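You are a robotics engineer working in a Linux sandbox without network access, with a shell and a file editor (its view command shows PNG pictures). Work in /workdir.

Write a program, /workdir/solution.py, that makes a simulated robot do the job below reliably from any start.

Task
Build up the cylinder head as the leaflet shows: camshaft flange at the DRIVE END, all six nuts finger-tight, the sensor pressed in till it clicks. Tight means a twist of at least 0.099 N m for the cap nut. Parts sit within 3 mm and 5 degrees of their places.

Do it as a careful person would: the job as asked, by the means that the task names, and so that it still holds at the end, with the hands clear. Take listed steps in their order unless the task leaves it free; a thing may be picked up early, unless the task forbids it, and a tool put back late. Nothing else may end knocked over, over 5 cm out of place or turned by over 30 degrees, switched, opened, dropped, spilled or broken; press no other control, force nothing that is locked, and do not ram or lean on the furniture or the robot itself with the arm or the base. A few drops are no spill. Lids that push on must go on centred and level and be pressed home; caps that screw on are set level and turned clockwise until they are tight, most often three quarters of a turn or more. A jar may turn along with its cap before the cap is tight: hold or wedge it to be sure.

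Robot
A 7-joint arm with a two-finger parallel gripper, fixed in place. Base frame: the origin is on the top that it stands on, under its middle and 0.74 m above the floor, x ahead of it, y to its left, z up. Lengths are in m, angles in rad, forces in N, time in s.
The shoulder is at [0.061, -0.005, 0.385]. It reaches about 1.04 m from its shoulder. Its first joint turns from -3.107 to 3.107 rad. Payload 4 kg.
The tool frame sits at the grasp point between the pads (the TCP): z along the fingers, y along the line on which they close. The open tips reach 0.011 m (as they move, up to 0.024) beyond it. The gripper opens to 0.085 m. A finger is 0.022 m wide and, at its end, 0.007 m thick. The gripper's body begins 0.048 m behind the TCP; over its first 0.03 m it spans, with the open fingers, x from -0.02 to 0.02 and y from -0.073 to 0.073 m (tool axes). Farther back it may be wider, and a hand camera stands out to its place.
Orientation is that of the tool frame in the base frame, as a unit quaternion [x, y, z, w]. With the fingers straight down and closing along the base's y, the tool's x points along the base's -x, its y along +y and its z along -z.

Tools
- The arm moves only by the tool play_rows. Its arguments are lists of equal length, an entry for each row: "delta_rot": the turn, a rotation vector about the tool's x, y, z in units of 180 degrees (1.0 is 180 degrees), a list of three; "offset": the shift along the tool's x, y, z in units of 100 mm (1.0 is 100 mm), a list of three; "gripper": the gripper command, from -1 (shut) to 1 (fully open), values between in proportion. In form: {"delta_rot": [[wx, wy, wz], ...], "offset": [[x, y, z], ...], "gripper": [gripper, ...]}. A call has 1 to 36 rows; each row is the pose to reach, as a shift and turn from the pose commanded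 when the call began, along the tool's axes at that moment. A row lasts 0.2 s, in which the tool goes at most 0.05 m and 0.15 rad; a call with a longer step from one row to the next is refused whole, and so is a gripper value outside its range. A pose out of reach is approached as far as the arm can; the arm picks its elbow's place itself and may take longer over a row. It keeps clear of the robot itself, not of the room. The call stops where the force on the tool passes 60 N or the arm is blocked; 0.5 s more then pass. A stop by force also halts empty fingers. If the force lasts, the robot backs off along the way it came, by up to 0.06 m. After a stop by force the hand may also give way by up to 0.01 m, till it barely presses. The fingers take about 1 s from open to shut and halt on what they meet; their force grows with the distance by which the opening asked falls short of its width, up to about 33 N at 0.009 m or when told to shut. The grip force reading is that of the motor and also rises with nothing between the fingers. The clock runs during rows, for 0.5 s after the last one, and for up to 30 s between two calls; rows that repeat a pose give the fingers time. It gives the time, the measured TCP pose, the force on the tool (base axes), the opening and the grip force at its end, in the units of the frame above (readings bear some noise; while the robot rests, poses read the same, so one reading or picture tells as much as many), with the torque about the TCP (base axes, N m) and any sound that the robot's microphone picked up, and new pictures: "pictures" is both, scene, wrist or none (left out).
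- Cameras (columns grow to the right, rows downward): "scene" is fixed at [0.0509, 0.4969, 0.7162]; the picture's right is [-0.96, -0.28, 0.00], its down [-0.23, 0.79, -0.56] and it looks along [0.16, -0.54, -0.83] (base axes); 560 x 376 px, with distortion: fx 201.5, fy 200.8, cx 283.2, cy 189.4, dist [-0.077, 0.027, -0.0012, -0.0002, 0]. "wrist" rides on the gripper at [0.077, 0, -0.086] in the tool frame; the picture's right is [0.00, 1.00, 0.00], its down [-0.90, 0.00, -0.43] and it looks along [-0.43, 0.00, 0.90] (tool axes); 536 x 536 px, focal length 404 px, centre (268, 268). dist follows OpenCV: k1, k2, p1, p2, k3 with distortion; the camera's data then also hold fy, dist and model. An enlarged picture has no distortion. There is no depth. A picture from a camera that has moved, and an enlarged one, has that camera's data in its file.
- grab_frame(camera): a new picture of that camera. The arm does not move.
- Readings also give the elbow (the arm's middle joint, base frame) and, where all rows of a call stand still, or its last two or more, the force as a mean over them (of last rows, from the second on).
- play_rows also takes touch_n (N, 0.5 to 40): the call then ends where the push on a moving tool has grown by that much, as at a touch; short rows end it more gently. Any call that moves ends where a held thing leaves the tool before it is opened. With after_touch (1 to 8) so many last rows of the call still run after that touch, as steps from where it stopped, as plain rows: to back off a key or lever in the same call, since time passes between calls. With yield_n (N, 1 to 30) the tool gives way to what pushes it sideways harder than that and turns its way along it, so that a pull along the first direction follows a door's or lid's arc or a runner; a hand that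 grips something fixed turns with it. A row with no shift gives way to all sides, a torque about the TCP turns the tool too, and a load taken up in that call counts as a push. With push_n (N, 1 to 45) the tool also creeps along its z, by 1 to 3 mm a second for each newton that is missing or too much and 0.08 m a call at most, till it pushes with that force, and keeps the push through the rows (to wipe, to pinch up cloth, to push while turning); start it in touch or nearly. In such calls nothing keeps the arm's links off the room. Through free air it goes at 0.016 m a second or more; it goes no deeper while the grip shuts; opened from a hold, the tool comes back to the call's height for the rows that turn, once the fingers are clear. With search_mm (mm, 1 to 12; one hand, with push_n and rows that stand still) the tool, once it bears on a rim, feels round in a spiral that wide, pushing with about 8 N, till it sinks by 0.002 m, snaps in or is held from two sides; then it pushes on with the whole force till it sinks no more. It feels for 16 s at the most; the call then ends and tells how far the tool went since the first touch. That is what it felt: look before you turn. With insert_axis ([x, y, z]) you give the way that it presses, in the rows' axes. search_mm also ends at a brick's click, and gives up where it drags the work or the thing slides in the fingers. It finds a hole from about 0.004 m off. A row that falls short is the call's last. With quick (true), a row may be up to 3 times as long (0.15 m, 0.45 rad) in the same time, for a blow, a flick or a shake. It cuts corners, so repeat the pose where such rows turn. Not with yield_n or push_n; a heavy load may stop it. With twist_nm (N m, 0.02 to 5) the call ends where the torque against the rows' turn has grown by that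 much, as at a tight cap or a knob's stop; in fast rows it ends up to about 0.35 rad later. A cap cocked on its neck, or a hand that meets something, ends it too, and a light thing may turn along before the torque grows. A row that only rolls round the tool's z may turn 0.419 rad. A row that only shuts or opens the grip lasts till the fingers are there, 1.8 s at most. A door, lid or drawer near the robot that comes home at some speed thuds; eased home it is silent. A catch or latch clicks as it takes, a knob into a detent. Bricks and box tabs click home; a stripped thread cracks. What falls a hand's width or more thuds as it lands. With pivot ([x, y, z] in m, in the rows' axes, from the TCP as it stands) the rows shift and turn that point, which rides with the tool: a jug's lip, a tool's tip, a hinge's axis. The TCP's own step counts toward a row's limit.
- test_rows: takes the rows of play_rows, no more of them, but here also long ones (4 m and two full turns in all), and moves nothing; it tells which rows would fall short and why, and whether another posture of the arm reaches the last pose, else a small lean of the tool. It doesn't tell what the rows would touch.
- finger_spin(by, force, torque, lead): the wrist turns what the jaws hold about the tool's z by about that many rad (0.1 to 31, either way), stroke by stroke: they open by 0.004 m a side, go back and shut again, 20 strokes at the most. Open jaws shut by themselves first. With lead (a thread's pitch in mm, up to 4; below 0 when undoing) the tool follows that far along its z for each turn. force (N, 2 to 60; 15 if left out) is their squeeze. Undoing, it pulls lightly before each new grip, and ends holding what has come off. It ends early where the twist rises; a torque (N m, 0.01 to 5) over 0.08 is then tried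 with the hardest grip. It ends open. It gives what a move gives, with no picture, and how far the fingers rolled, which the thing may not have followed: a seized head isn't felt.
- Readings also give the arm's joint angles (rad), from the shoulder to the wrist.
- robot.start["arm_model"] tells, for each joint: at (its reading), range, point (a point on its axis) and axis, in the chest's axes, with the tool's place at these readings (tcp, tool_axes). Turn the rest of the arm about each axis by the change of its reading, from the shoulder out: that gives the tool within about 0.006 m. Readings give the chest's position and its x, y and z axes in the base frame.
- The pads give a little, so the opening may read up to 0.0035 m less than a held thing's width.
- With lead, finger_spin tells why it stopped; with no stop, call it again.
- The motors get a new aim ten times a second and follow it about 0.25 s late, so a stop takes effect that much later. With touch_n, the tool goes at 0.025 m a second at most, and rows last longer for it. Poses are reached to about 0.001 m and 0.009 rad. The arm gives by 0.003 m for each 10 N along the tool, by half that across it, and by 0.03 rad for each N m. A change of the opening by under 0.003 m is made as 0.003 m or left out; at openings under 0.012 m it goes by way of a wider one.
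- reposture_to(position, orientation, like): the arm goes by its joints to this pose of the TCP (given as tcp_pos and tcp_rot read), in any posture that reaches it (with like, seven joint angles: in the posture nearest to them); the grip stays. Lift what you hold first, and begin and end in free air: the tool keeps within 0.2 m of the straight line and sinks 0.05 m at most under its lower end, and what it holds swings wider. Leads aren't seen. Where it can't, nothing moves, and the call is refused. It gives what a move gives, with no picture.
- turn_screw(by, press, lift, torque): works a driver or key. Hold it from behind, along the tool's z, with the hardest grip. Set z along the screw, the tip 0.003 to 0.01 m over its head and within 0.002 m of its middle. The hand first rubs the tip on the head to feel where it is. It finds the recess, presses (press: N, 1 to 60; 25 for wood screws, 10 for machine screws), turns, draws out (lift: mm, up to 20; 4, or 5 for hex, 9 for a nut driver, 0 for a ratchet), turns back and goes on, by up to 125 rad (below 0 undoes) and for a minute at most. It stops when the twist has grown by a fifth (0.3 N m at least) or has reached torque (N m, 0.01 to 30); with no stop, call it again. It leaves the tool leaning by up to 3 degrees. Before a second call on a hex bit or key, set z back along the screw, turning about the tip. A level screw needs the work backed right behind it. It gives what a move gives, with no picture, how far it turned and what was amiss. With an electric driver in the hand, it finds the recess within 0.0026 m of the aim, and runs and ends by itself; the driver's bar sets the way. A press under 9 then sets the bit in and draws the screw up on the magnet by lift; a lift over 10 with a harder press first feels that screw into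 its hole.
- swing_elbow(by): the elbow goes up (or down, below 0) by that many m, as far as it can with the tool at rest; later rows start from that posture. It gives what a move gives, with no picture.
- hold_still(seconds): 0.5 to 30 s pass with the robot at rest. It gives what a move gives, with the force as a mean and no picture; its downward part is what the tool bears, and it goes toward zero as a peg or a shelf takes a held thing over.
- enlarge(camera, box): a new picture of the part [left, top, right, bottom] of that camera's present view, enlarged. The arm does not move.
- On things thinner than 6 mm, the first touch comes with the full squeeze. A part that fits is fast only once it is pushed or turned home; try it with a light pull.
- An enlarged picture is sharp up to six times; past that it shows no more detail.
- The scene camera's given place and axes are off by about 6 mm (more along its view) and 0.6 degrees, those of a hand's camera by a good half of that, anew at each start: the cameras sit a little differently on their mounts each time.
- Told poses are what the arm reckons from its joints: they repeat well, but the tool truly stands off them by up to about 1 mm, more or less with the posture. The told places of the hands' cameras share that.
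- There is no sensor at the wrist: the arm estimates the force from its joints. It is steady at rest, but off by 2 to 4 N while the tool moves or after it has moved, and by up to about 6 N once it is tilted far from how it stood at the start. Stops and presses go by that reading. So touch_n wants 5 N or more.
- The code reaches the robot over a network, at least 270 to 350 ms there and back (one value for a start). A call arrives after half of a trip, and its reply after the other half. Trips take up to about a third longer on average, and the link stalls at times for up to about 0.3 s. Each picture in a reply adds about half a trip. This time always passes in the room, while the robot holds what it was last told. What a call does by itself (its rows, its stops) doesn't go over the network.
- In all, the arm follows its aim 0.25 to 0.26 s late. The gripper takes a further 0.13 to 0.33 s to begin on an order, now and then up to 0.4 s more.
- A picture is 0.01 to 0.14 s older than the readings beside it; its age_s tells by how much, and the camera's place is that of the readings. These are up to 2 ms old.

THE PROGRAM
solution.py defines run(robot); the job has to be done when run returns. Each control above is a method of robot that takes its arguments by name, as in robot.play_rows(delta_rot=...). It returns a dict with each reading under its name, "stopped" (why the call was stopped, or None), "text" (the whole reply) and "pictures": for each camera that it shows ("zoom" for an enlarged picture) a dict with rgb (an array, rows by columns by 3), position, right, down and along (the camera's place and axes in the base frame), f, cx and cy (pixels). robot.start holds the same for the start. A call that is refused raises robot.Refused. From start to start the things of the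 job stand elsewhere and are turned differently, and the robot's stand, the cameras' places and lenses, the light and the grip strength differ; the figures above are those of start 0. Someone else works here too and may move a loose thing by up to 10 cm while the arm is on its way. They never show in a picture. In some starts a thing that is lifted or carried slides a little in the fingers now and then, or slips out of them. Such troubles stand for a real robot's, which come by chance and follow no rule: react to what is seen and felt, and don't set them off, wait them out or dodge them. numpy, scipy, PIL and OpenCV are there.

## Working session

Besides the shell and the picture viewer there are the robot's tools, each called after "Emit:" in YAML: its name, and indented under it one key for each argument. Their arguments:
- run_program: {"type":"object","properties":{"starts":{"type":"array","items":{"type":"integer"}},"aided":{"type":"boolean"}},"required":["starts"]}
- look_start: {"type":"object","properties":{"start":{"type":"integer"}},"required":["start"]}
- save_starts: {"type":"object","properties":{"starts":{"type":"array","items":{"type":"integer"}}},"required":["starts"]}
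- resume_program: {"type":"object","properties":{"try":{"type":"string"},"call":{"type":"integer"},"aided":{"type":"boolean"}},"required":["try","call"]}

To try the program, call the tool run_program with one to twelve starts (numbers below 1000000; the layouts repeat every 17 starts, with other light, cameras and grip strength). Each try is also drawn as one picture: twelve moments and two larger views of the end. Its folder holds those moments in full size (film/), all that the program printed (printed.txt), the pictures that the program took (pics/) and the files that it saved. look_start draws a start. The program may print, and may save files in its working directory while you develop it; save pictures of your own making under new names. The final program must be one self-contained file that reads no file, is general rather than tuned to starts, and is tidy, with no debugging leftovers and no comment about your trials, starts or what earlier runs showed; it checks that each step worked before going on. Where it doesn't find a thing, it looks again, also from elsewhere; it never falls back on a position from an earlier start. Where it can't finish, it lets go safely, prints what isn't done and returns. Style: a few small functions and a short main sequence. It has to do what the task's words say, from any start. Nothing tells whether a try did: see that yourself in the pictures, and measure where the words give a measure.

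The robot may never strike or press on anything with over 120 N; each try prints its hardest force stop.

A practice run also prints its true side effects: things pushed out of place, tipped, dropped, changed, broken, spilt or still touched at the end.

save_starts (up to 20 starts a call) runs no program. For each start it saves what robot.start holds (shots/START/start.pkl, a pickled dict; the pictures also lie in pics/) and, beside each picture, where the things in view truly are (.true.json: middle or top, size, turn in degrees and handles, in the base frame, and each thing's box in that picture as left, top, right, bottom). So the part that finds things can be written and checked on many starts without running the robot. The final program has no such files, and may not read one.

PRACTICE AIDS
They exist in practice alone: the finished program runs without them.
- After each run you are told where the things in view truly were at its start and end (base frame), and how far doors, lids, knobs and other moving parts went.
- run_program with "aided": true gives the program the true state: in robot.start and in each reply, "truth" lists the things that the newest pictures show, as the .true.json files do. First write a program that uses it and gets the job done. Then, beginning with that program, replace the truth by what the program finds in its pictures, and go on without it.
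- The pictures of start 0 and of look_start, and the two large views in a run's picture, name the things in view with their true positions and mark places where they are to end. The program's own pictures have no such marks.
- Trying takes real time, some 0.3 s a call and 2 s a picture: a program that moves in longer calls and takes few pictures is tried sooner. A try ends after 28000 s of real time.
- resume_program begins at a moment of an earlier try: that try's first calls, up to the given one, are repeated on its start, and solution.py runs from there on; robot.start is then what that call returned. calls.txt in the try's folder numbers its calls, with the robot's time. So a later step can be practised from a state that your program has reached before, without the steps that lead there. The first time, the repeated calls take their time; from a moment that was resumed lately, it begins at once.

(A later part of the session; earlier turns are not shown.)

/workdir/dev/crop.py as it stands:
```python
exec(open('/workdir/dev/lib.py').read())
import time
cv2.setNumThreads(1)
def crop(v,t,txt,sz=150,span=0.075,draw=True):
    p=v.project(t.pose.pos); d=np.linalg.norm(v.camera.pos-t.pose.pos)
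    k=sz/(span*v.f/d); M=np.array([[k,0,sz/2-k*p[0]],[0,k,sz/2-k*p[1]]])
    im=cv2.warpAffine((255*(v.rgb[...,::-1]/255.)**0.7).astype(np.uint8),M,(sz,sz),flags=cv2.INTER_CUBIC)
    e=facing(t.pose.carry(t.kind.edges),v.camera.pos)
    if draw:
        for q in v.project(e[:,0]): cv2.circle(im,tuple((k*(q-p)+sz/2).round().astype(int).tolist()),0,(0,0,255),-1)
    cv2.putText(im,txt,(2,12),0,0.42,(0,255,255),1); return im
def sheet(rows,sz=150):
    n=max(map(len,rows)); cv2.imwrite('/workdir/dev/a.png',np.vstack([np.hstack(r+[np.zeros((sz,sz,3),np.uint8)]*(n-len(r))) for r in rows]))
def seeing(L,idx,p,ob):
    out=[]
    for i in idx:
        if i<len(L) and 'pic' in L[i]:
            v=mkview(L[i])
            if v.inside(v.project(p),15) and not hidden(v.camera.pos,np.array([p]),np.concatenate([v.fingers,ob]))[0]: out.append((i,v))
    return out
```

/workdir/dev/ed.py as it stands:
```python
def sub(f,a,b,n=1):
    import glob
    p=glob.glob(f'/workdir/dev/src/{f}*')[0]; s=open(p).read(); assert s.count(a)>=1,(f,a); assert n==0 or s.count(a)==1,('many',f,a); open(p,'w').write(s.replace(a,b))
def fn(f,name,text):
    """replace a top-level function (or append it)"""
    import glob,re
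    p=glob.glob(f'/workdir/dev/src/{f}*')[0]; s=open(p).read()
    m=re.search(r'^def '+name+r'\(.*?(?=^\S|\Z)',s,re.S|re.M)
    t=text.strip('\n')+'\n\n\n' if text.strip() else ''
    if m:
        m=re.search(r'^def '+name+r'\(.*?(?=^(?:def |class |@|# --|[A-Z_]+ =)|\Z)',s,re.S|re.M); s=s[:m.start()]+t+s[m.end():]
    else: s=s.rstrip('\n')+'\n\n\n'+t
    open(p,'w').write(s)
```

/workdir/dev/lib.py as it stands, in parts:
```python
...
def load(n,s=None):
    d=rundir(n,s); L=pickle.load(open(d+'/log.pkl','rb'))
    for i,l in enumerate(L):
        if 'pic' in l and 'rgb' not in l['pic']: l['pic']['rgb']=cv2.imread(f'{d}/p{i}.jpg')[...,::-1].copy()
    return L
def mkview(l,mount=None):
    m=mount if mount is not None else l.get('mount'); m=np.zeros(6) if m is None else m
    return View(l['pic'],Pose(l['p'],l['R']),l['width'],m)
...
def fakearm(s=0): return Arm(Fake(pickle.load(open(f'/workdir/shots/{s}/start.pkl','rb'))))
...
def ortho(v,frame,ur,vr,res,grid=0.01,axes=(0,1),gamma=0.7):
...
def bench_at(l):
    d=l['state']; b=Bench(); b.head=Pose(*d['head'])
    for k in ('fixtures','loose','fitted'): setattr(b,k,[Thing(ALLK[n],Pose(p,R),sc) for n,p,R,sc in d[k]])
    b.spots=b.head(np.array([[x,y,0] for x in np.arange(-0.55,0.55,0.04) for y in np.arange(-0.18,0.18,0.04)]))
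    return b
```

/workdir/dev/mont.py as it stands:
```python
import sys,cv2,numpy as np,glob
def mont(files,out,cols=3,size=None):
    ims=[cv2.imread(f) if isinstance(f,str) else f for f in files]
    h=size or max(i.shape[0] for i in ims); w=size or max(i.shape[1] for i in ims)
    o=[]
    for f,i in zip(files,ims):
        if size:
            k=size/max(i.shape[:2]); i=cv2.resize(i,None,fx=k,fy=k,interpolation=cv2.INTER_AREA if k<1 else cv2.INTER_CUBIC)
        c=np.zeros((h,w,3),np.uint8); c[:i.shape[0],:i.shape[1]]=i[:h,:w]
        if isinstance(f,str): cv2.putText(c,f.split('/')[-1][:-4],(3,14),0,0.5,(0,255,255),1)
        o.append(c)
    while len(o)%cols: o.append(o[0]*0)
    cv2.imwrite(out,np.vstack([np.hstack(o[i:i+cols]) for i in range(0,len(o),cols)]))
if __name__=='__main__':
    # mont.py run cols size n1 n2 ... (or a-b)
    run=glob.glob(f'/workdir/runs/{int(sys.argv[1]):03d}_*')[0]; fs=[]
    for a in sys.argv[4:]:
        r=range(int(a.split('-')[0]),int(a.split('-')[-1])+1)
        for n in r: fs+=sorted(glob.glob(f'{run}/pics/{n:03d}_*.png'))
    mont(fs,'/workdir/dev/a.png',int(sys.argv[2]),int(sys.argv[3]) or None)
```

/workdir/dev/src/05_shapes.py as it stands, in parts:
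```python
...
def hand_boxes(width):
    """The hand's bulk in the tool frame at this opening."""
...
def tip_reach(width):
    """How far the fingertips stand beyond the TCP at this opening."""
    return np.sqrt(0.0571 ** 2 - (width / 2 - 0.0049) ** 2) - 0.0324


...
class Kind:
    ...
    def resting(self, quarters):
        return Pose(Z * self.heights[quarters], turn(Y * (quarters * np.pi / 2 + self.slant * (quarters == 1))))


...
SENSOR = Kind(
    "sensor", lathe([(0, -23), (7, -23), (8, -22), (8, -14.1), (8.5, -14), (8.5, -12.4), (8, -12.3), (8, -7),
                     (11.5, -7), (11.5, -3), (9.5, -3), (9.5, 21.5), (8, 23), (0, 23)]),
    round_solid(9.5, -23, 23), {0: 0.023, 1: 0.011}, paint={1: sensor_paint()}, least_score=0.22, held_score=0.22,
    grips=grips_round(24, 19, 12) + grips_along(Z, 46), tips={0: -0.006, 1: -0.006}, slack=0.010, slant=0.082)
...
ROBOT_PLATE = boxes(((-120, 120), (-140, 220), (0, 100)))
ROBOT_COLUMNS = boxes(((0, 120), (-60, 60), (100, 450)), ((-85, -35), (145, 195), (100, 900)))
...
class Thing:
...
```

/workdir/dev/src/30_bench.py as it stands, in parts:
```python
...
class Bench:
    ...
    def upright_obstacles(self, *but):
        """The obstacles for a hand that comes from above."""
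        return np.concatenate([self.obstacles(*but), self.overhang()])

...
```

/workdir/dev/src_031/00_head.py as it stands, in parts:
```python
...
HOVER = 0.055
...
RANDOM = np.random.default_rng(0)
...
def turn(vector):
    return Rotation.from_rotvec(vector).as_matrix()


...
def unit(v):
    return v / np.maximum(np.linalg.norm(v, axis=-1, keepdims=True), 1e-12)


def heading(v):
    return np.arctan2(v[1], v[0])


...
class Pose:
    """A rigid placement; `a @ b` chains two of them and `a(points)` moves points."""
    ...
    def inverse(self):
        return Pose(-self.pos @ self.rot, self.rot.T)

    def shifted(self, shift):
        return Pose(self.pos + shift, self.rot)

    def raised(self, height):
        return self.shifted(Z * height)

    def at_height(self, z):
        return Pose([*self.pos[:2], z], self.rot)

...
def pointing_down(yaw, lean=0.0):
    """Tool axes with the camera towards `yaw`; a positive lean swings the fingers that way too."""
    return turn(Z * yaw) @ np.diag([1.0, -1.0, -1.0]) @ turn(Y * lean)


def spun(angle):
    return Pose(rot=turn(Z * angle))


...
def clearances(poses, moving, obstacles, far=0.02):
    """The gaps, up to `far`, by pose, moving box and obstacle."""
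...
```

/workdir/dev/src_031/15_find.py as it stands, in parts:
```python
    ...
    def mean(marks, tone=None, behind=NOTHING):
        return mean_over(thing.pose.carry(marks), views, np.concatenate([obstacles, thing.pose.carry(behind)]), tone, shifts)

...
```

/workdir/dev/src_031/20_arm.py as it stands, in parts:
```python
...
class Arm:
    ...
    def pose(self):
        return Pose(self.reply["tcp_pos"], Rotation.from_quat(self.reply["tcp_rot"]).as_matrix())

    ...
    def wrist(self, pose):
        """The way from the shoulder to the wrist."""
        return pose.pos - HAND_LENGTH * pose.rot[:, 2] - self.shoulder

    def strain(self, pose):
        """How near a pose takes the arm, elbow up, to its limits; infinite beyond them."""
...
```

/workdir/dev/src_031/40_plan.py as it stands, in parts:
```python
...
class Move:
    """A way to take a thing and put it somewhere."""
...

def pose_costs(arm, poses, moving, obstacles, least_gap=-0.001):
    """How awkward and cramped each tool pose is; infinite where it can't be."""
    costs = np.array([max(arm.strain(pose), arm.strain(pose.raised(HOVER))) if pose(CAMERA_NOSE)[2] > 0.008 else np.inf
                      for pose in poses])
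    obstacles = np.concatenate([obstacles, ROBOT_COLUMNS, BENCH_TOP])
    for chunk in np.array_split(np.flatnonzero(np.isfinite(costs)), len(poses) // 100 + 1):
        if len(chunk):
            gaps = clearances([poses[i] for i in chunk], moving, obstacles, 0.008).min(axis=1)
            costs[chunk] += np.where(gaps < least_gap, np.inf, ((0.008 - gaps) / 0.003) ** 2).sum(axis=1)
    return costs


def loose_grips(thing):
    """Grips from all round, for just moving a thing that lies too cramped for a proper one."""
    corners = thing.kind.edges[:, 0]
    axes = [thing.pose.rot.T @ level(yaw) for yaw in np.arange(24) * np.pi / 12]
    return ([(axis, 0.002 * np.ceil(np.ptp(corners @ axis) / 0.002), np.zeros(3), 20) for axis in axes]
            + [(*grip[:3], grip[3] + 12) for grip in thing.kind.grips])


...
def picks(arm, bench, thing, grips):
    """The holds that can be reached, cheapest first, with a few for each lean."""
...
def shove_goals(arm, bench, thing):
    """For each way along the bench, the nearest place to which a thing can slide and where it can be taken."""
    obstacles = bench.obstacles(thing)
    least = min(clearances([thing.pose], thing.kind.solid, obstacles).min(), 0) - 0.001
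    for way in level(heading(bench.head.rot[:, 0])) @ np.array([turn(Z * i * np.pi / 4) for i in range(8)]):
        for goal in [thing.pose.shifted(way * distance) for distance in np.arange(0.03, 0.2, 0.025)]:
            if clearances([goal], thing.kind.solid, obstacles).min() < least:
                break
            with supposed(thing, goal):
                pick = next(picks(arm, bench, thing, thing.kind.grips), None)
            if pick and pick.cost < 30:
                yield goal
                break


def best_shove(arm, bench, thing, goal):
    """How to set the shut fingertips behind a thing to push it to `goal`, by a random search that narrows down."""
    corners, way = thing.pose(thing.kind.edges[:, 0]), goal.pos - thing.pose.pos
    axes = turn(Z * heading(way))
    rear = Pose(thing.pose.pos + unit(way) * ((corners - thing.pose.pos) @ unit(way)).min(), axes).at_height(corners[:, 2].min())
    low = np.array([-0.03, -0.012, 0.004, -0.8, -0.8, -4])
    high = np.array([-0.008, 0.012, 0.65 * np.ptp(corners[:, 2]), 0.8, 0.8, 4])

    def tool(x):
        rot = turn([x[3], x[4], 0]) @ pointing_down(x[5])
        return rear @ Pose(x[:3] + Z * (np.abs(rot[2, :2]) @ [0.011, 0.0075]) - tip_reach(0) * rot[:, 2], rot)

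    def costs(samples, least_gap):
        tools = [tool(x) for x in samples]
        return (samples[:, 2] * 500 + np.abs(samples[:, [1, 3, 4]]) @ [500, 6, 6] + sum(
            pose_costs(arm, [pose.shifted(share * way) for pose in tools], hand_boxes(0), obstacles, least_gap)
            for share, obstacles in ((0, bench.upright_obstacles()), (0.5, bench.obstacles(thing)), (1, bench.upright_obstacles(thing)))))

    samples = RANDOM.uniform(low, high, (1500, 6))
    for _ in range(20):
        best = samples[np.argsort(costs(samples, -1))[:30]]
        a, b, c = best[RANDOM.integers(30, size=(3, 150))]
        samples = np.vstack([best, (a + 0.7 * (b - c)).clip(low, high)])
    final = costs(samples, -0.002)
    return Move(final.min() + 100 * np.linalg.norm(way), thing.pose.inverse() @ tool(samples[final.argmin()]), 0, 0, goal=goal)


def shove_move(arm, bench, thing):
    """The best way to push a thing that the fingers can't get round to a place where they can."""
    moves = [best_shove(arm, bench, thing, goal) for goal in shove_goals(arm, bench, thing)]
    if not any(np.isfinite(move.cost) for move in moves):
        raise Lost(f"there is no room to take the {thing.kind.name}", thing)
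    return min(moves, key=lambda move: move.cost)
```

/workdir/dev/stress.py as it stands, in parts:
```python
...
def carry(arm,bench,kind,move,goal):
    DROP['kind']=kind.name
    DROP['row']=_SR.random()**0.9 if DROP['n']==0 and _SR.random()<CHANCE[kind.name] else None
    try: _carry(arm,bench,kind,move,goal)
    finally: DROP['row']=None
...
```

View /workdir/dev/a.png

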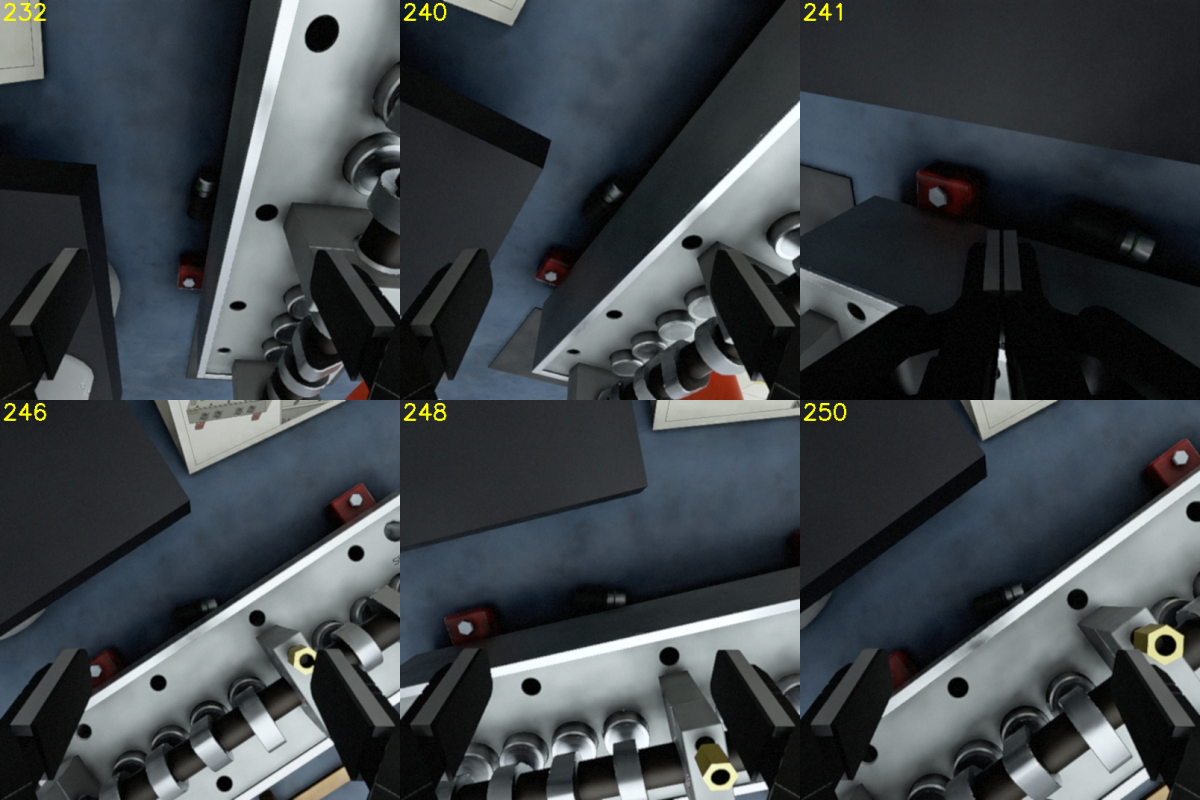

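```bash
cd /workdir && cat > /tmp/e.py <<'E'
exec(open('/workdir/dev/ed.py').read())
fn('40','best_shove','''
def best_shove(arm, bench, thing, goal):
    """How to set a fingertip behind a thing to push it to `goal`, by a random search that narrows down.

    A sample is the tip's place behind the thing, the tool's tilt (two numbers) and its yaw."""
    corners, way = thing.pose(thing.kind.edges[:, 0]), goal.pos - thing.pose.pos
    rear = Pose(corners[(corners @ way).argsort()[:20]].mean(axis=0), turn(Z * heading(way))).at_height(corners[:, 2].min())
    low = np.array([-0.03, -0.012, 0.003, -0.8, -0.8, -4])
    high = np.array([-0.004, 0.012, 0.65 * np.ptp(corners[:, 2]), 0.8, 0.8, 4])
    stages = ((0, bench.upright_obstacles()), (0.5, bench.obstacles(thing)), (1, bench.upright_obstacles(thing)))

    def tool(x, opening):
        rot = turn([x[3], x[4], 0]) @ pointing_down(x[5])
        tip = np.array([0, -np.sign(rot[0, 1]) * opening / 2, tip_reach(opening)])
        return rear @ Pose(x[:3] + Z * (np.abs(rot[2, :2]) @ [0.011, 0.0075]) - rot @ tip, rot)

    def costs(samples, opening, least_gap):
        tools = [tool(x, opening) for x in samples]
        return np.abs(samples[:, 1:5]) @ [500, 1000, 6, 6] + sum(
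            pose_costs(arm, [pose.shifted(share * way) for pose in tools], hand_boxes(opening), obstacles, least_gap)
            for share, obstacles in stages)

    for opening in (0, 0.07):
        samples = RANDOM.uniform(low, high, (1500, 6))
        for _ in range(25):
            best = samples[np.argsort(costs(samples, opening, -1))[:30]]
            a, b, c = best[RANDOM.integers(30, size=(3, 150))]
            samples = np.vstack([best, (a + 0.7 * (b - c)).clip(low, high)])
        final = costs(samples, opening, -0.002)
        hold = thing.pose.inverse() @ tool(samples[final.argmin()], opening)
        yield Move(final.min() + 100 * np.linalg.norm(way), hold, 0, opening, goal=goal)
''')
sub('40','''    moves = [best_shove(arm, bench, thing, goal) for goal in shove_goals(arm, bench, thing)]''','''    moves = [move for goal in shove_goals(arm, bench, thing) for move in shoves(arm, bench, thing, goal)]''')
sub('40','def best_shove(','def shoves(')
sub('40','How to set a fingertip behind a thing to push it to `goal`, by a random search that narrows down.','How to set a fingertip, of the shut and of the open hand, behind a thing to push it to `goal`.')
sub('40','A sample is the tip','The search is random and narrows down; a sample is the tip')
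E
python3 /tmp/e.py; cat > /tmp/s2.py <<'E'
exec(open('/workdir/dev/lib.py').read())
import time
L=load(32,70); b=bench_at(L[240]); arm=fakearm(2); H=b.head
b.loose=[]
for p,a in (((-55,81,11),(-99,15,-8)),((-53,85,12),(-98,19,-8)),((-40,76,13),(-95,31,-8)),((-40,85,12),(-70,70,-8)),((-40,90,12),(-40,90,-8))):
    t=Thing(SENSOR,H@Pose(np.array(p)/1000)@spun(heading(a))@Pose(rot=SENSOR.resting(1).rot)); b.loose=[t]
    t0=time.time(); print(p,a,'picks',[round(m.cost) for m in itertools.islice(picks(arm,b,t,t.kind.grips),2)],[round(m.cost) for m in itertools.islice(picks(arm,b,t,loose_grips(t)),2)])
    for g in shove_goals(arm,b,t):
        for m in shoves(arm,b,t,g):
            T=H.inverse()@t.pose@m.hold; w=m.opening
            print('   goal',(H.inverse()(g.pos)*1000).round(),'cost',round(m.cost,1),'open',w,'tips',[(T([0,s*w/2,tip_reach(w)])*1000).round().tolist() for s in (1,-1)],'z',T.rot[:,2].round(2),'x',T.rot[:,0].round(2))
    print(round(time.time()-t0))
E
export OMP_NUM_THREADS=1 OPENBLAS_NUM_THREADS=1; python3 /tmp/s2.py
```

```text
(-55, 81, 11) (-99, 15, -8) picks [] []
3
(-53, 85, 12) (-98, 19, -8) picks [] []
   goal [52. 85. 12.] cost 60.1 open 0 tips [[-90.0, 96.0, 19.0], [-90.0, 96.0, 19.0]] z [-0.33 -0.06 -0.94] x [-0.09  1.   -0.03]
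   goal [52. 85. 12.] cost inf open 0.07 tips [[-17.0, 106.0, 6.0], [-85.0, 96.0, 17.0]] z [-0.17  0.07 -0.98] x [-0.13  0.99  0.09]
11
(-40, 76, 13) (-95, 31, -8) picks [] []
   goal [ 34. 150.  13.] cost inf open 0 tips [[-75.0, 79.0, 19.0], [-75.0, 79.0, 19.0]] z [-0.28 -0.04 -0.96] x [-0.01  1.   -0.04]
   goal [ 34. 150.  13.] cost inf open 0.07 tips [[-6.0, 86.0, 7.0], [-74.0, 80.0, 18.0]] z [-0.16 -0.04 -0.99] x [-0.09  1.   -0.03]
11
(-40, 85, 12) (-70, 70, -8) picks [] []
3
(-40, 90, 12) (-40, 90, -8) picks [] []
   goal [40. 90. 12.] cost 33.5 open 0 tips [[-78.0, 106.0, 18.0], [-78.0, 106.0, 18.0]] z [-0.28 -0.01 -0.96] x [ 0.02  1.   -0.02]
   goal [40. 90. 12.] cost inf open 0.07 tips [[3.0, 136.0, 5.0], [-64.0, 117.0, 18.0]] z [-0.19 -0.02 -0.98] x [-0.26  0.97  0.03]
   goal [ -1. 129.  12.] cost inf open 0 tips [[-50.0, 72.0, 19.0], [-50.0, 72.0, 19.0]] z [-0.25 -0.16 -0.95] x [-0.04  0.99 -0.16]
   goal [ -1. 129.  12.] cost inf open 0.07 tips [[20.0, 74.0, 8.0], [-50.0, 73.0, 18.0]] z [-0.15 -0.14 -0.98] x [-0.03  0.99 -0.14]
18
```

```bash
cd /workdir && cat > /tmp/a.py <<'E'
exec(open('/workdir/dev/crop.py').read())
L=load(32,70); b=bench_at(L[240]); H=b.head.inverse()
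print(b.head.pos)
last=None
for i in range(0,len(L)-1):
    for t in L[i].get('truth') or []:
        if t['name']=='camshaft sensor' and t!=last: last=t; print(i,(H(t['centre'])*1000).round(),t)
        if t['name']=='cylinder head' and i==240: print(t)
ims=[]
for i in (240,241,248,250):
    v=mkview(L[i]); ims.append(ortho(v,b.head.raised(0.011),(-0.11,0.03),(0.05,0.13),0.00024,gamma=0.45))
cv2.imwrite('/workdir/dev/a.png',np.vstack([np.hstack(ims[:2]),np.hstack(ims[2:])]))
E
python3 /tmp/a.py
```

```text
[ 0.2742  0.2103 -0.0001]
2 [-54.  80.  11.] {'name': 'camshaft sensor', 'centre': [0.194, 0.156, 0.011], 'size': [0.023, 0.023, 0.046], 'yaw': -36.0, 'tilt': 95, 'foot_top_z': [-0.004, 0.026]}
244 [-39.  76.  11.] {'name': 'camshaft sensor', 'centre': [0.198, 0.171, 0.011], 'size': [0.023, 0.023, 0.046], 'yaw': -168.0, 'tilt': 95, 'foot_top_z': [-0.004, 0.026]}
```

View /workdir/dev/a.png

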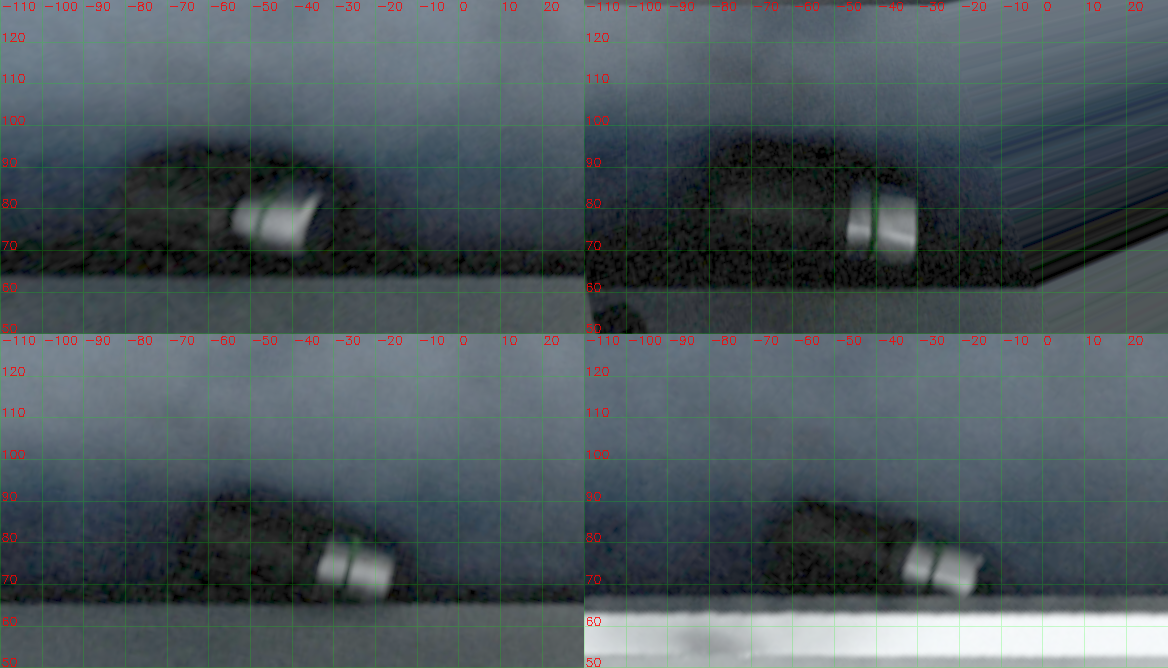

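```bash
cd /workdir && python3 - <<'E'
import pickle
DB=pickle.load(open('/workdir/dev/db.pkl','rb'))
print([t for t in DB[2]['truth'] if 'head' in t['name']] if 'truth' in DB[2] else DB[2].keys())
E
sed -n '883,900p' runs/030_start19/out.txt | cut -c1-150 | sed 's/ j\[[^]]*\]//'
cat > /tmp/e.py <<'E'
exec(open('/workdir/dev/ed.py').read())
sub('40','''def pose_costs(arm, poses, moving, obstacles, least_gap=-0.001):''','''def pose_costs(arm, poses, moving, obstacles, least_gap=-0.001, ample=0.008):''')
sub('40','''moving, obstacles, 0.008).min(axis=1)
            costs[chunk] += np.where(gaps < least_gap, np.inf, ((0.008 - gaps) / 0.003) ** 2).sum(axis=1)''','''moving, obstacles, ample).min(axis=1)
            costs[chunk] += np.where(gaps < least_gap, np.inf, (2.7 * (1 - gaps / ample)) ** 2).sum(axis=1)''')
sub('40','''hand_boxes(opening), obstacles, least_gap)''','''hand_boxes(opening), obstacles, least_gap, 0.003)''')
sub('40','''    rear = Pose(corners[(corners @ way).argsort()[:20]].mean(axis=0), turn(Z * heading(way))).at_height(corners[:, 2].min())
''','''    behind = unit(way) * ((corners - thing.pose.pos) @ unit(way)).min()
    rear = Pose(thing.pose.pos + behind, turn(Z * heading(way))).at_height(corners[:, 2].min())
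''')
sub('40','low = np.array([-0.03, -0.012, 0.003, -0.8, -0.8, -4])','low = np.array([-0.03, -0.015, 0.003, -0.8, -0.8, -4])')
sub('40','high = np.array([-0.004, 0.012, 0.65','high = np.array([-0.004, 0.015, 0.65')
sub('40','@ [500, 1000, 6, 6]','@ [1000, 1000, 6, 6]')
sub('40','np.arange(0.03, 0.2, 0.025)]:','(0.03, 0.06, 0.09, 0.12, 0.15)]:')
sub('40','''                pick = next(picks(arm, bench, thing, thing.kind.grips), None)
            if pick and pick.cost < 30:''','''                pick = next(picks(arm, bench, thing, thing.kind.grips + loose_grips(thing)), None)
            if pick and pick.cost < 45:''')
E
python3 /tmp/e.py; grep -n "grips is kind.grips" dev/src/*; sed -i 's/((-40,76,13),(-95,31,-8)),/((-40,76,13),(-95,31,-8)),((-40,76,13),(-97,22,-8)),/' /tmp/s2.py;  export OMP_NUM_THREADS=1 OPENBLAS_NUM_THREADS=1; python3 /tmp/s2.py
```

```text
dict_keys(['T', 'head', 'mount'])
 look sensor [np.float64(0.55), np.float64(0.54)] [   3.   -5.   -0.    1.    5. -185.]
 plan sensor q1 c43 w50 False False
  [699] travel<approach  n10 t1857 H[45.7,87.1,81.1] L7 F[-1,1,0] w66.2 e4 
  [700] pic 104 approach
 look sensor [np.float64(0.53), np.float64(0.53)] [  0.   0.  -0.  -3. -10.  -1.]
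  [701] move<grasp  n1 t1864 H[45.9,86.9,66.4] L8 F[0,0,0] w66.2 e5 
  [702] feel<grasp touch_n=8 n4 t1866 H[46.8,87.1,26.9] L8 F[1,0,-1] w66.2 e7 
  [703] grip<grasp  n1 t1869 H[45.9,87.6,27.2] L7 F[0,0,1] w47.9 e7 mean force: [0.08, -0.22, -0.03]
  [704] travel<carry  n36 t1877 H[-344.0,-120.3,78.9] L8 F[0,0,-1] w47.9 e8 
  [705] travel<carry  n3 t1878 H[-343.9,-160.1,50.5] L8 F[0,0,0] w47.9 e9 
  [706] feel<set_aside touch_n=6 n3 t1880 H[-344.9,-160.4,33.3] L8 F[0,0,0] w47.5 e9 stopped in row 3: the force on the tool changed b
  [707] grip<let_go  n1 t1882 H[-344.7,-160.6,33.6] L8 F[0,0,0] w59.0 e9 mean force: [0.36, -0.33, 0.39]
  [708] move<let_go  n2 t1883 H[-344.0,-160.9,89.2] L8 F[0,-1,-1] w59.0 e9 
  [709] travel<view_spot  n6 t1885 H[-347.4,-156.2,190.8] L13 F[0,0,-1] w85.3 e6 
  [710] pic 105 view_spot
  [711] travel<view_spot  n19 t1891 H[-306.6,-131.0,185.5] L0 F[0,1,0] w85.3 e-1 
  [712] pic 106 view_spot
  [713] travel<view_spot  n11 t1894 H[-288.1,-200.2,172.9] L12 F[0,0,0] w85.3 e7 
dev/src/40_plan.py:39:    asides = (0, 0.005, -0.005) if grips is kind.grips else (0, 0.005, -0.005, 0.009, -0.009)
dev/src/40_plan.py:52:                           exact=grips is kind.grips)
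(-55, 81, 11) (-99, 15, -8) picks [] []
   goal [35. 81. 11.] cost 47.9 open 0 tips [[-90.0, 94.0, 18.0], [-90.0, 94.0, 18.0]] z [-0.32 -0.06 -0.94] x [-0.1   0.99 -0.03]
   goal [35. 81. 11.] cost inf open 0.07 tips [[-14.0, 98.0, 4.0], [-83.0, 96.0, 16.0]] z [-0.17  0.01 -0.98] x [-0.02  1.    0.02]
16
(-53, 85, 12) (-98, 19, -8) picks [] []
   goal [37. 85. 12.] cost 43.2 open 0 tips [[-89.0, 94.0, 19.0], [-89.0, 94.0, 19.0]] z [-0.33 -0.06 -0.94] x [-0.1   0.99 -0.03]
   goal [37. 85. 12.] cost inf open 0.07 tips [[-14.0, 95.0, 2.0], [-82.0, 89.0, 16.0]] z [-0.19 -0.03 -0.98] x [-0.08  1.   -0.01]
15
(-40, 76, 13) (-95, 31, -8) picks [] []
   goal [50. 76. 13.] cost 44.1 open 0 tips [[-82.0, 89.0, 18.0], [-82.0, 89.0, 18.0]] z [-0.29 -0.05 -0.95] x [-0.01  1.   -0.05]
   goal [50. 76. 13.] cost inf open 0.07 tips [[-0.0, 90.0, 8.0], [-69.0, 90.0, 18.0]] z [-0.15 -0.04 -0.99] x [-0.    1.   -0.04]
   goal [ 24. 140.  13.] cost inf open 0 tips [[-65.0, 65.0, 20.0], [-65.0, 65.0, 20.0]] z [-0.27 -0.13 -0.95] x [-0.04  0.99 -0.12]
   goal [ 24. 140.  13.] cost inf open 0.07 tips [[3.0, 75.0, 7.0], [-66.0, 71.0, 18.0]] z [-0.15 -0.1  -0.98] x [-0.08  0.99 -0.09]
25
(-40, 76, 13) (-97, 22, -8) picks [] []
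   goal [50. 76. 13.] cost 43.9 open 0 tips [[-82.0, 89.0, 18.0], [-82.0, 89.0, 18.0]] z [-0.29 -0.05 -0.95] x [-0.01  1.   -0.05]
   goal [50. 76. 13.] cost inf open 0.07 tips [[-3.0, 96.0, 1.0], [-72.0, 91.0, 14.0]] z [-0.18 -0.03 -0.98] x [-0.07  1.   -0.02]
   goal [ 24. 140.  13.] cost inf open 0 tips [[-67.0, 69.0, 20.0], [-67.0, 69.0, 20.0]] z [-0.27 -0.12 -0.96] x [-0.02  0.99 -0.12]
   goal [ 24. 140.  13.] cost inf open 0.07 tips [[2.0, 72.0, 6.0], [-67.0, 70.0, 19.0]] z [-0.17 -0.1  -0.98] x [-0.05  0.99 -0.09]
25
(-40, 85, 12) (-70, 70, -8) picks [] []
   goal [50. 85. 12.] cost 35.2 open 0 tips [[-79.0, 89.0, 18.0], [-79.0, 89.0, 18.0]] z [-0.28 -0.05 -0.96] x [-0.02  1.   -0.05]
   goal [50. 85. 12.] cost inf open 0.07 tips [[1.0, 91.0, 7.0], [-68.0, 91.0, 17.0]] z [-0.14 -0.03 -0.99] x [ 0.01  1.   -0.03]
   goal [  2. 127.  12.] cost inf open 0 tips [[-65.0, 81.0, 18.0], [-65.0, 81.0, 18.0]] z [-0.32 -0.1  -0.94] x [-0.03  0.99 -0.1 ]
   goal [  2. 127.  12.] cost inf open 0.07 tips [[7.0, 84.0, 7.0], [-62.0, 83.0, 17.0]] z [-0.14 -0.06 -0.99] x [-0.03  1.   -0.05]
22
(-40, 90, 12) (-40, 90, -8) picks [] []
   goal [20. 90. 12.] cost 29.3 open 0 tips [[-67.0, 90.0, 19.0], [-67.0, 90.0, 19.0]] z [-0.3  -0.05 -0.95] x [-0.02  1.   -0.05]
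   goal [20. 90. 12.] cost 79.1 open 0.07 tips [[8.0, 94.0, 9.0], [-61.0, 94.0, 17.0]] z [-0.11  0.01 -0.99] x [0.   1.   0.01]
   goal [  2. 132.  12.] cost inf open 0 tips [[-67.0, 83.0, 14.0], [-67.0, 83.0, 14.0]] z [-0.27 -0.09 -0.96] x [-0.02  1.   -0.09]
   goal [  2. 132.  12.] cost 136.4 open 0.07 tips [[5.0, 88.0, 8.0], [-64.0, 87.0, 17.0]] z [-0.12 -0.03 -0.99] x [-0.03  1.   -0.03]
21
```

```bash
cd /workdir && sed 's/^b.loose=\[\]/b.loose=[]; b.fitted=[]/; s/for p,a in (.*/for p,a in (((-55,81,11),(-99,15,-8)),((-53,85,12),(-98,19,-8))):/' /tmp/s2.py > /tmp/s3.py; export OMP_NUM_THREADS=1 OPENBLAS_NUM_THREADS=1; python3 /tmp/s3.py; python3 - <<'E'
import pickle
DB=pickle.load(open('/workdir/dev/db.pkl','rb'))
print([t for t in DB[2]['T'] if 'head' in t['name']])
E
```

```text
(-55, 81, 11) (-99, 15, -8) picks [] []
   goal [35. 81. 11.] cost 48.8 open 0 tips [[-90.0, 94.0, 18.0], [-90.0, 94.0, 18.0]] z [-0.33 -0.06 -0.94] x [-0.1   0.99 -0.03]
   goal [35. 81. 11.] cost inf open 0.07 tips [[-14.0, 91.0, 5.0], [-83.0, 92.0, 16.0]] z [-0.16  0.04 -0.99] x [0.01 1.   0.04]
14
(-53, 85, 12) (-98, 19, -8) picks [] []
   goal [37. 85. 12.] cost 42.7 open 0 tips [[-89.0, 93.0, 19.0], [-89.0, 93.0, 19.0]] z [-0.33 -0.07 -0.94] x [-0.1   0.99 -0.03]
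   goal [37. 85. 12.] cost inf open 0.07 tips [[-14.0, 100.0, 2.0], [-82.0, 90.0, 13.0]] z [-0.17  0.02 -0.99] x [-0.14  0.99  0.04]
13
[]
```

```bash
cd /workdir && cat > /tmp/s4.py <<'E'
exec(open('/workdir/dev/lib.py').read())
L=load(32,70); b=bench_at(L[240]); arm=fakearm(2); H=b.head
t=Thing(SENSOR,H@Pose(np.array((-55,81,11))/1000)@spun(heading((-99,15)))@Pose(rot=SENSOR.resting(1).rot)); b.loose=[t]
ob=np.concatenate([b.upright_obstacles(),ROBOT_COLUMNS]); hb=hand_boxes(0)
print('plate',H.inverse().carry(ROBOT_PLATE).round(3))
for tip,lx,ly,yaw in (((-90,88,17),0.33,0.05,0),((-90,94,18),0.33,0.06,0.1),((-90,88,17),0.33,0.0,0),((-90,88,13),0.33,0.0,0),((-90,86,17),0.33,0.07,0),((-90,88,17),0.28,0.03,0)):
    rot=turn(Y*lx)@turn(-X*ly)@pointing_down(np.pi/2+yaw)
    T=H@Pose(np.array(tip)/1000-tip_reach(0)*rot[:,2],rot)
    print(tip,lx,ly,yaw,'span',np.linalg.norm(arm.wrist(T)).round(3),np.linalg.norm(arm.wrist(T.raised(HOVER))).round(3),'strain',round(arm.strain(T),1),round(arm.strain(T.raised(HOVER)),1))
    for sh in (0,0.045,0.09):
        g=clearances([T.shifted(sh*H.rot[:,0])],hb,ob,0.005)[0]
        print('    ',[(int(i),int(j),round(g[i,j]*1000,1)) for i,j in np.argwhere(g<0.004)])
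print(len(hb),len(ob))
E
python3 /tmp/s4.py | sed 's/np.float64//g'
```

```text
plate [[[-0.17   0.274  0.05 ]
  [-0.    -0.12   0.   ]
  [ 0.18  -0.     0.   ]
  [ 0.     0.     0.05 ]]]
(-90, 88, 17) 0.33 0.05 0 span 0.259 0.253 strain 3.7 4.2
     [(0, 25, (2.3)), (0, 27, (2.5)), (1, 25, (1.1)), (1, 26, (2.1)), (1, 27, (2.5)), (5, 0, (2.0)), (7, 0, (2.0)), (7, 1, (3.0)), (8, 0, (2.5)), (9, 0, (2.5)), (9, 1, (2.5)), (10, 0, (3.1)), (10, 1, (3.1)), (12, 1, (-0.5)), (13, 1, (2.9)), (16, 74, (0.2))]
     [(0, 25, (-6.7)), (0, 26, (-6.1)), (0, 27, (-2.7)), (1, 25, (-0.8)), (1, 26, (-0.0)), (1, 27, (3.3)), (2, 25, (-4.1)), (2, 26, (-3.1)), (2, 27, (-0.6)), (3, 25, (3.3)), (5, 0, (2.0)), (7, 0, (2.0)), (7, 1, (3.0)), (8, 0, (2.5)), (9, 0, (2.5)), (9, 1, (2.5)), (10, 0, (3.1)), (10, 1, (3.1)), (12, 1, (-0.5)), (13, 1, (2.9)), (13, 10, (1.9)), (13, 67, (2.9)), (16, 74, (0.2))]
     [(5, 0, (2.0)), (7, 0, (2.0)), (7, 1, (3.0)), (8, 0, (2.5)), (9, 0, (2.5)), (9, 1, (2.5)), (10, 0, (3.1)), (10, 1, (3.1)), (12, 1, (-0.5)), (13, 1, (2.9))]
(-90, 94, 18) 0.33 0.06 0.1 span 0.255 0.249 strain 4.1 inf
     [(0, 25, (2.1)), (0, 27, (3.5)), (1, 25, (2.2)), (1, 26, (3.2)), (9, 0, (3.2)), (9, 1, (1.7)), (12, 1, (3.1)), (13, 1, (3.0)), (16, 74, (3.3))]
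     [(0, 25, (-0.5)), (0, 26, (-3.1)), (0, 27, (1.4)), (1, 25, (2.4)), (1, 26, (1.4)), (2, 25, (-2.1)), (2, 26, (-2.1)), (2, 27, (3.1)), (9, 0, (3.2)), (9, 1, (1.7)), (12, 1, (3.1)), (13, 1, (3.0)), (16, 74, (3.3))]
     [(9, 0, (3.2)), (9, 1, (1.7)), (12, 1, (3.1)), (13, 1, (3.0))]
(-90, 88, 17) 0.33 0.0 0 span 0.266 0.261 strain 2.8 3.2
     [(0, 25, (2.3)), (0, 27, (2.5)), (1, 25, (1.0)), (1, 26, (2.2)), (1, 27, (2.1)), (5, 0, (-0.5)), (7, 0, (-0.5)), (7, 1, (-0.5)), (8, 0, (-0.5)), (8, 1, (-0.5)), (9, 0, (-0.5)), (9, 1, (-0.5)), (10, 0, (-0.5)), (10, 1, (-0.5)), (11, 1, (3.6)), (12, 1, (-1.5))]
     [(0, 25, (-6.7)), (0, 26, (-6.2)), (0, 27, (-3.1)), (1, 25, (-1.1)), (1, 26, (-0.3)), (1, 27, (2.7)), (2, 25, (-4.4)), (2, 26, (-3.2)), (2, 27, (-1.1)), (3, 25, (3.0)), (5, 0, (-0.5)), (7, 0, (-0.5)), (7, 1, (-0.5)), (8, 0, (-0.5)), (8, 1, (-0.5)), (9, 0, (-0.5)), (9, 1, (-0.5)), (10, 0, (-0.5)), (10, 1, (-0.5)), (11, 1, (3.6)), (12, 1, (-1.5)), (13, 10, (-3.0)), (13, 15, (3.0)), (13, 67, (-3.0)), (13, 71, (1.9))]
     [(5, 0, (-0.5)), (7, 0, (-0.5)), (7, 1, (-0.5)), (8, 0, (-0.5)), (8, 1, (-0.5)), (9, 0, (-0.5)), (9, 1, (-0.5)), (10, 0, (-0.5)), (10, 1, (-0.5)), (11, 1, (3.6)), (12, 1, (-1.5))]
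(-90, 88, 13) 0.33 0.0 0 span 0.267 0.261 strain 2.7 3.2
     [(0, 25, (1.3)), (0, 26, (2.9)), (0, 27, (1.2)), (1, 25, (-3.0)), (1, 26, (-1.8)), (1, 27, (-1.9)), (5, 0, (-0.5)), (7, 0, (-0.5)), (7, 1, (3.1)), (8, 0, (-0.5)), (8, 1, (-0.5)), (9, 0, (-0.5)), (9, 1, (-0.5)), (10, 0, (-0.5)), (10, 1, (-0.5)), (11, 1, (-0.4)), (12, 0, (1.5)), (12, 1, (-5.5)), (16, 74, (0.8))]
     [(0, 25, (-6.7)), (0, 26, (-10.2)), (0, 27, (-6.6)), (1, 25, (-4.9)), (1, 26, (-4.0)), (1, 27, (-0.7)), (2, 25, (-7.8)), (2, 26, (-7.2)), (2, 27, (-4.5)), (3, 25, (-1.0)), (3, 26, (0.1)), (3, 27, (2.0)), (5, 0, (-0.5)), (7, 0, (-0.5)), (7, 1, (3.1)), (8, 0, (-0.5)), (8, 1, (-0.5)), (9, 0, (-0.5)), (9, 1, (-0.5)), (10, 0, (-0.5)), (10, 1, (-0.5)), (11, 1, (-0.4)), (12, 0, (1.5)), (12, 1, (-5.5)), (13, 10, (-3.0)), (13, 15, (3.0)), (13, 67, (-3.0)), (16, 74, (0.8))]
     [(5, 0, (-0.5)), (7, 0, (-0.5)), (7, 1, (3.1)), (8, 0, (-0.5)), (8, 1, (-0.5)), (9, 0, (-0.5)), (9, 1, (-0.5)), (10, 0, (-0.5)), (10, 1, (-0.5)), (11, 1, (-0.4)), (12, 0, (1.5)), (12, 1, (-5.5))]
(-90, 86, 17) 0.33 0.07 0 span 0.257 0.251 strain 4.0 4.5
     [(0, 25, (2.3)), (0, 27, (2.5)), (1, 25, (1.0)), (1, 26, (2.0)), (1, 27, (2.6)), (5, 0, (1.0)), (7, 0, (1.0)), (7, 1, (2.5)), (8, 0, (1.7)), (9, 0, (1.7)), (9, 1, (1.7)), (10, 0, (2.6)), (10, 1, (2.6)), (12, 1, (-0.2)), (13, 1, (3.4)), (16, 74, (-1.7))]
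     [(0, 25, (-7.1)), (0, 26, (-6.1)), (0, 27, (-3.5)), (1, 25, (-0.8)), (1, 26, (-0.1)), (1, 27, (2.7)), (2, 25, (-4.1)), (2, 26, (-3.2)), (2, 27, (-1.4)), (3, 25, (3.2)), (5, 0, (1.0)), (7, 0, (1.0)), (7, 1, (2.5)), (8, 0, (1.7)), (9, 0, (1.7)), (9, 1, (1.7)), (10, 0, (2.6)), (10, 1, (2.6)), (12, 1, (-0.2)), (13, 1, (3.4)), (13, 10, (1.9)), (13, 67, (3.2)), (16, 74, (-1.7))]
     [(5, 0, (1.0)), (7, 0, (1.0)), (7, 1, (2.5)), (8, 0, (1.7)), (9, 0, (1.7)), (9, 1, (1.7)), (10, 0, (2.6)), (10, 1, (2.6)), (12, 1, (-0.2)), (13, 1, (3.4))]
(-90, 88, 17) 0.28 0.03 0 span 0.247 0.242 strain inf inf
     [(0, 25, (2.6)), (0, 27, (2.7)), (1, 25, (1.9)), (1, 26, (3.0)), (1, 27, (3.2)), (5, 0, (1.0)), (7, 0, (1.0)), (7, 1, (1.6)), (8, 0, (1.3)), (8, 1, (2.3)), (9, 0, (1.3)), (9, 1, (1.3)), (10, 0, (1.7)), (10, 1, (1.7)), (12, 1, (2.3))]
     [(0, 25, (-6.7)), (0, 26, (-5.8)), (0, 27, (-2.5)), (1, 25, (-0.4)), (1, 26, (0.4)), (1, 27, (3.5)), (2, 25, (-4.2)), (2, 26, (-3.2)), (2, 27, (-0.8)), (3, 25, (3.3)), (5, 0, (1.0)), (7, 0, (1.0)), (7, 1, (1.6)), (8, 0, (1.3)), (8, 1, (2.3)), (9, 0, (1.3)), (9, 1, (1.3)), (10, 0, (1.7)), (10, 1, (1.7)), (12, 1, (2.3)), (13, 10, (-0.1)), (13, 67, (0.6))]
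     [(5, 0, (1.0)), (7, 0, (1.0)), (7, 1, (1.6)), (8, 0, (1.3)), (8, 1, (2.3)), (9, 0, (1.3)), (9, 1, (1.3)), (10, 0, (1.7)), (10, 1, (1.7)), (12, 1, (2.3)), (13, 10, (-0.1)), (13, 67, (3.9))]
17 78
```

```bash
cd /workdir && cat > /tmp/e.py <<'E'
exec(open('/workdir/dev/ed.py').read())
fn('40','shoves','''
def best_shove(arm, bench, thing, goal):
    """How to set the shut fingertips behind a thing to push it to `goal`, by a random search that narrows down."""
    corners, way = thing.pose(thing.kind.edges[:, 0]), goal.pos - thing.pose.pos
    behind = unit(way) * ((corners - thing.pose.pos) @ unit(way)).min()
    rear = Pose(thing.pose.pos + behind, turn(Z * heading(way))).at_height(corners[:, 2].min())
    low = np.array([-0.03, -0.012, 0.003, -0.8, -0.8, -4])
    high = np.array([-0.008, 0.012, 0.65 * np.ptp(corners[:, 2]), 0.8, 0.8, 4])
    stages = ((0, bench.upright_obstacles()), (0.5, bench.obstacles(thing)), (1, bench.upright_obstacles(thing)))

    def tool(x):
        """A sample x is the tips' place behind the thing, the tool's tilt (two numbers) and its yaw."""
        rot = turn([x[3], x[4], 0]) @ pointing_down(x[5])
        return rear @ Pose(x[:3] + Z * (np.abs(rot[2, :2]) @ [0.011, 0.0075]) - tip_reach(0) * rot[:, 2], rot)

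    def costs(samples, least_gap):
        tools = [tool(x) for x in samples]
        return np.abs(samples[:, 1:5]) @ [3000, 1500, 6, 6] + sum(
            pose_costs(arm, [pose.shifted(share * way) for pose in tools], hand_boxes(0), obstacles, least_gap, 0.002)
            for share, obstacles in stages)

    samples = RANDOM.uniform(low, high, (1500, 6))
    for _ in range(40):
        best = samples[np.argsort(costs(samples, -1))[:30]]
        a, b, c = best[RANDOM.integers(30, size=(3, 150))]
        samples = np.vstack([best, (a + 0.7 * (b - c)).clip(low, high)])
    final = costs(samples, -0.002)
    hold = thing.pose.inverse() @ tool(samples[final.argmin()])
    return Move(final.min() + 100 * np.linalg.norm(way), hold, 0, 0, goal=goal)
''')
sub('40','''    moves = [move for goal in shove_goals(arm, bench, thing) for move in shoves(arm, bench, thing, goal)]''','''    moves = [best_shove(arm, bench, thing, goal) for goal in shove_goals(arm, bench, thing)]''')
sub('40','''                pick = next(picks(arm, bench, thing, thing.kind.grips + loose_grips(thing)), None)''','''                pick = next(picks(arm, bench, thing, thing.kind.grips + loose_grips(thing)), None)''')
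E
python3 /tmp/e.py; sed -i 's/for m in shoves(arm,b,t,g):/for m in [best_shove(arm,b,t,g) for _ in range(2)]:/' /tmp/s2.py;  export OMP_NUM_THREADS=1 OPENBLAS_NUM_THREADS=1; python3 /tmp/s2.py | cut -c1-140
```

```text
(-55, 81, 11) (-99, 15, -8) picks [] []
   goal [35. 81. 11.] cost 101.5 open 0 tips [[-103.0, 93.0, 17.0], [-103.0, 93.0, 17.0]] z [-0.36 -0.05 -0.93] x [-0.1   0.99 -0.02]
   goal [35. 81. 11.] cost 105.9 open 0 tips [[-90.0, 93.0, 18.0], [-90.0, 93.0, 18.0]] z [-0.36 -0.08 -0.93] x [-0.13  0.99 -0.04]
17
(-53, 85, 12) (-98, 19, -8) picks [] []
   goal [37. 85. 12.] cost 63.8 open 0 tips [[-93.0, 93.0, 18.0], [-93.0, 93.0, 18.0]] z [-0.34 -0.07 -0.94] x [-0.1   0.99 -0.04]
   goal [37. 85. 12.] cost 56.1 open 0 tips [[-88.0, 90.0, 19.0], [-88.0, 90.0, 19.0]] z [-0.32 -0.06 -0.95] x [-0.02  1.   -0.05]
17
(-40, 76, 13) (-95, 31, -8) picks [] []
   goal [50. 76. 13.] cost 71.0 open 0 tips [[-74.0, 87.0, 19.0], [-74.0, 87.0, 19.0]] z [-0.29 -0.07 -0.95] x [-0.02  1.   -0.07]
   goal [50. 76. 13.] cost 71.5 open 0 tips [[-82.0, 87.0, 17.0], [-82.0, 87.0, 17.0]] z [-0.29 -0.06 -0.96] x [-0.02  1.   -0.05]
   goal [ 24. 140.  13.] cost inf open 0 tips [[-68.0, 64.0, 20.0], [-68.0, 64.0, 20.0]] z [-0.29 -0.13 -0.95] x [-0.04  0.99 -0.12]
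   goal [ 24. 140.  13.] cost inf open 0 tips [[-67.0, 66.0, 20.0], [-67.0, 66.0, 20.0]] z [-0.27 -0.13 -0.95] x [-0.04  0.99 -0.13]
31
(-40, 76, 13) (-97, 22, -8) picks [] []
   goal [50. 76. 13.] cost 70.3 open 0 tips [[-74.0, 86.0, 19.0], [-74.0, 86.0, 19.0]] z [-0.28 -0.08 -0.96] x [-0.02  1.   -0.08]
   goal [50. 76. 13.] cost 70.4 open 0 tips [[-75.0, 86.0, 19.0], [-75.0, 86.0, 19.0]] z [-0.28 -0.08 -0.96] x [-0.02  1.   -0.08]
   goal [ 24. 140.  13.] cost inf open 0 tips [[-67.0, 64.0, 14.0], [-67.0, 64.0, 14.0]] z [-0.27 -0.1  -0.96] x [-0.    0.99 -0.11]
   goal [ 24. 140.  13.] cost inf open 0 tips [[-68.0, 65.0, 20.0], [-68.0, 65.0, 20.0]] z [-0.26 -0.14 -0.95] x [-0.04  0.99 -0.13]
32
(-40, 85, 12) (-70, 70, -8) picks [] []
   goal [50. 85. 12.] cost 50.5 open 0 tips [[-78.0, 90.0, 16.0], [-78.0, 90.0, 16.0]] z [-0.28 -0.04 -0.96] x [ 0.    1.   -0.05]
   goal [50. 85. 12.] cost 44.6 open 0 tips [[-71.0, 86.0, 19.0], [-71.0, 86.0, 19.0]] z [-0.27 -0.08 -0.96] x [-0.03  1.   -0.08]
   goal [  2. 127.  12.] cost inf open 0 tips [[-62.0, 79.0, 19.0], [-62.0, 79.0, 19.0]] z [-0.25 -0.11 -0.96] x [-0.03  0.99 -0.1 ]
   goal [  2. 127.  12.] cost inf open 0 tips [[-62.0, 78.0, 17.0], [-62.0, 78.0, 17.0]] z [-0.27 -0.11 -0.96] x [-0.02  0.99 -0.11]
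33
(-40, 90, 12) (-40, 90, -8) picks [] []
   goal [20. 90. 12.] cost 31.9 open 0 tips [[-70.0, 90.0, 15.0], [-70.0, 90.0, 15.0]] z [-0.25 -0.03 -0.97] x [ 0.    1.   -0.03]
   goal [20. 90. 12.] cost 32.0 open 0 tips [[-70.0, 90.0, 15.0], [-70.0, 90.0, 15.0]] z [-0.25 -0.03 -0.97] x [-0.01  1.   -0.03]
   goal [  2. 132.  12.] cost inf open 0 tips [[-65.0, 81.0, 18.0], [-65.0, 81.0, 18.0]] z [-0.27 -0.09 -0.96] x [-0.02  1.   -0.09]
   goal [  2. 132.  12.] cost inf open 0 tips [[-65.0, 81.0, 18.0], [-65.0, 81.0, 18.0]] z [-0.3  -0.09 -0.95] x [-0.03  1.   -0.09]
30
```

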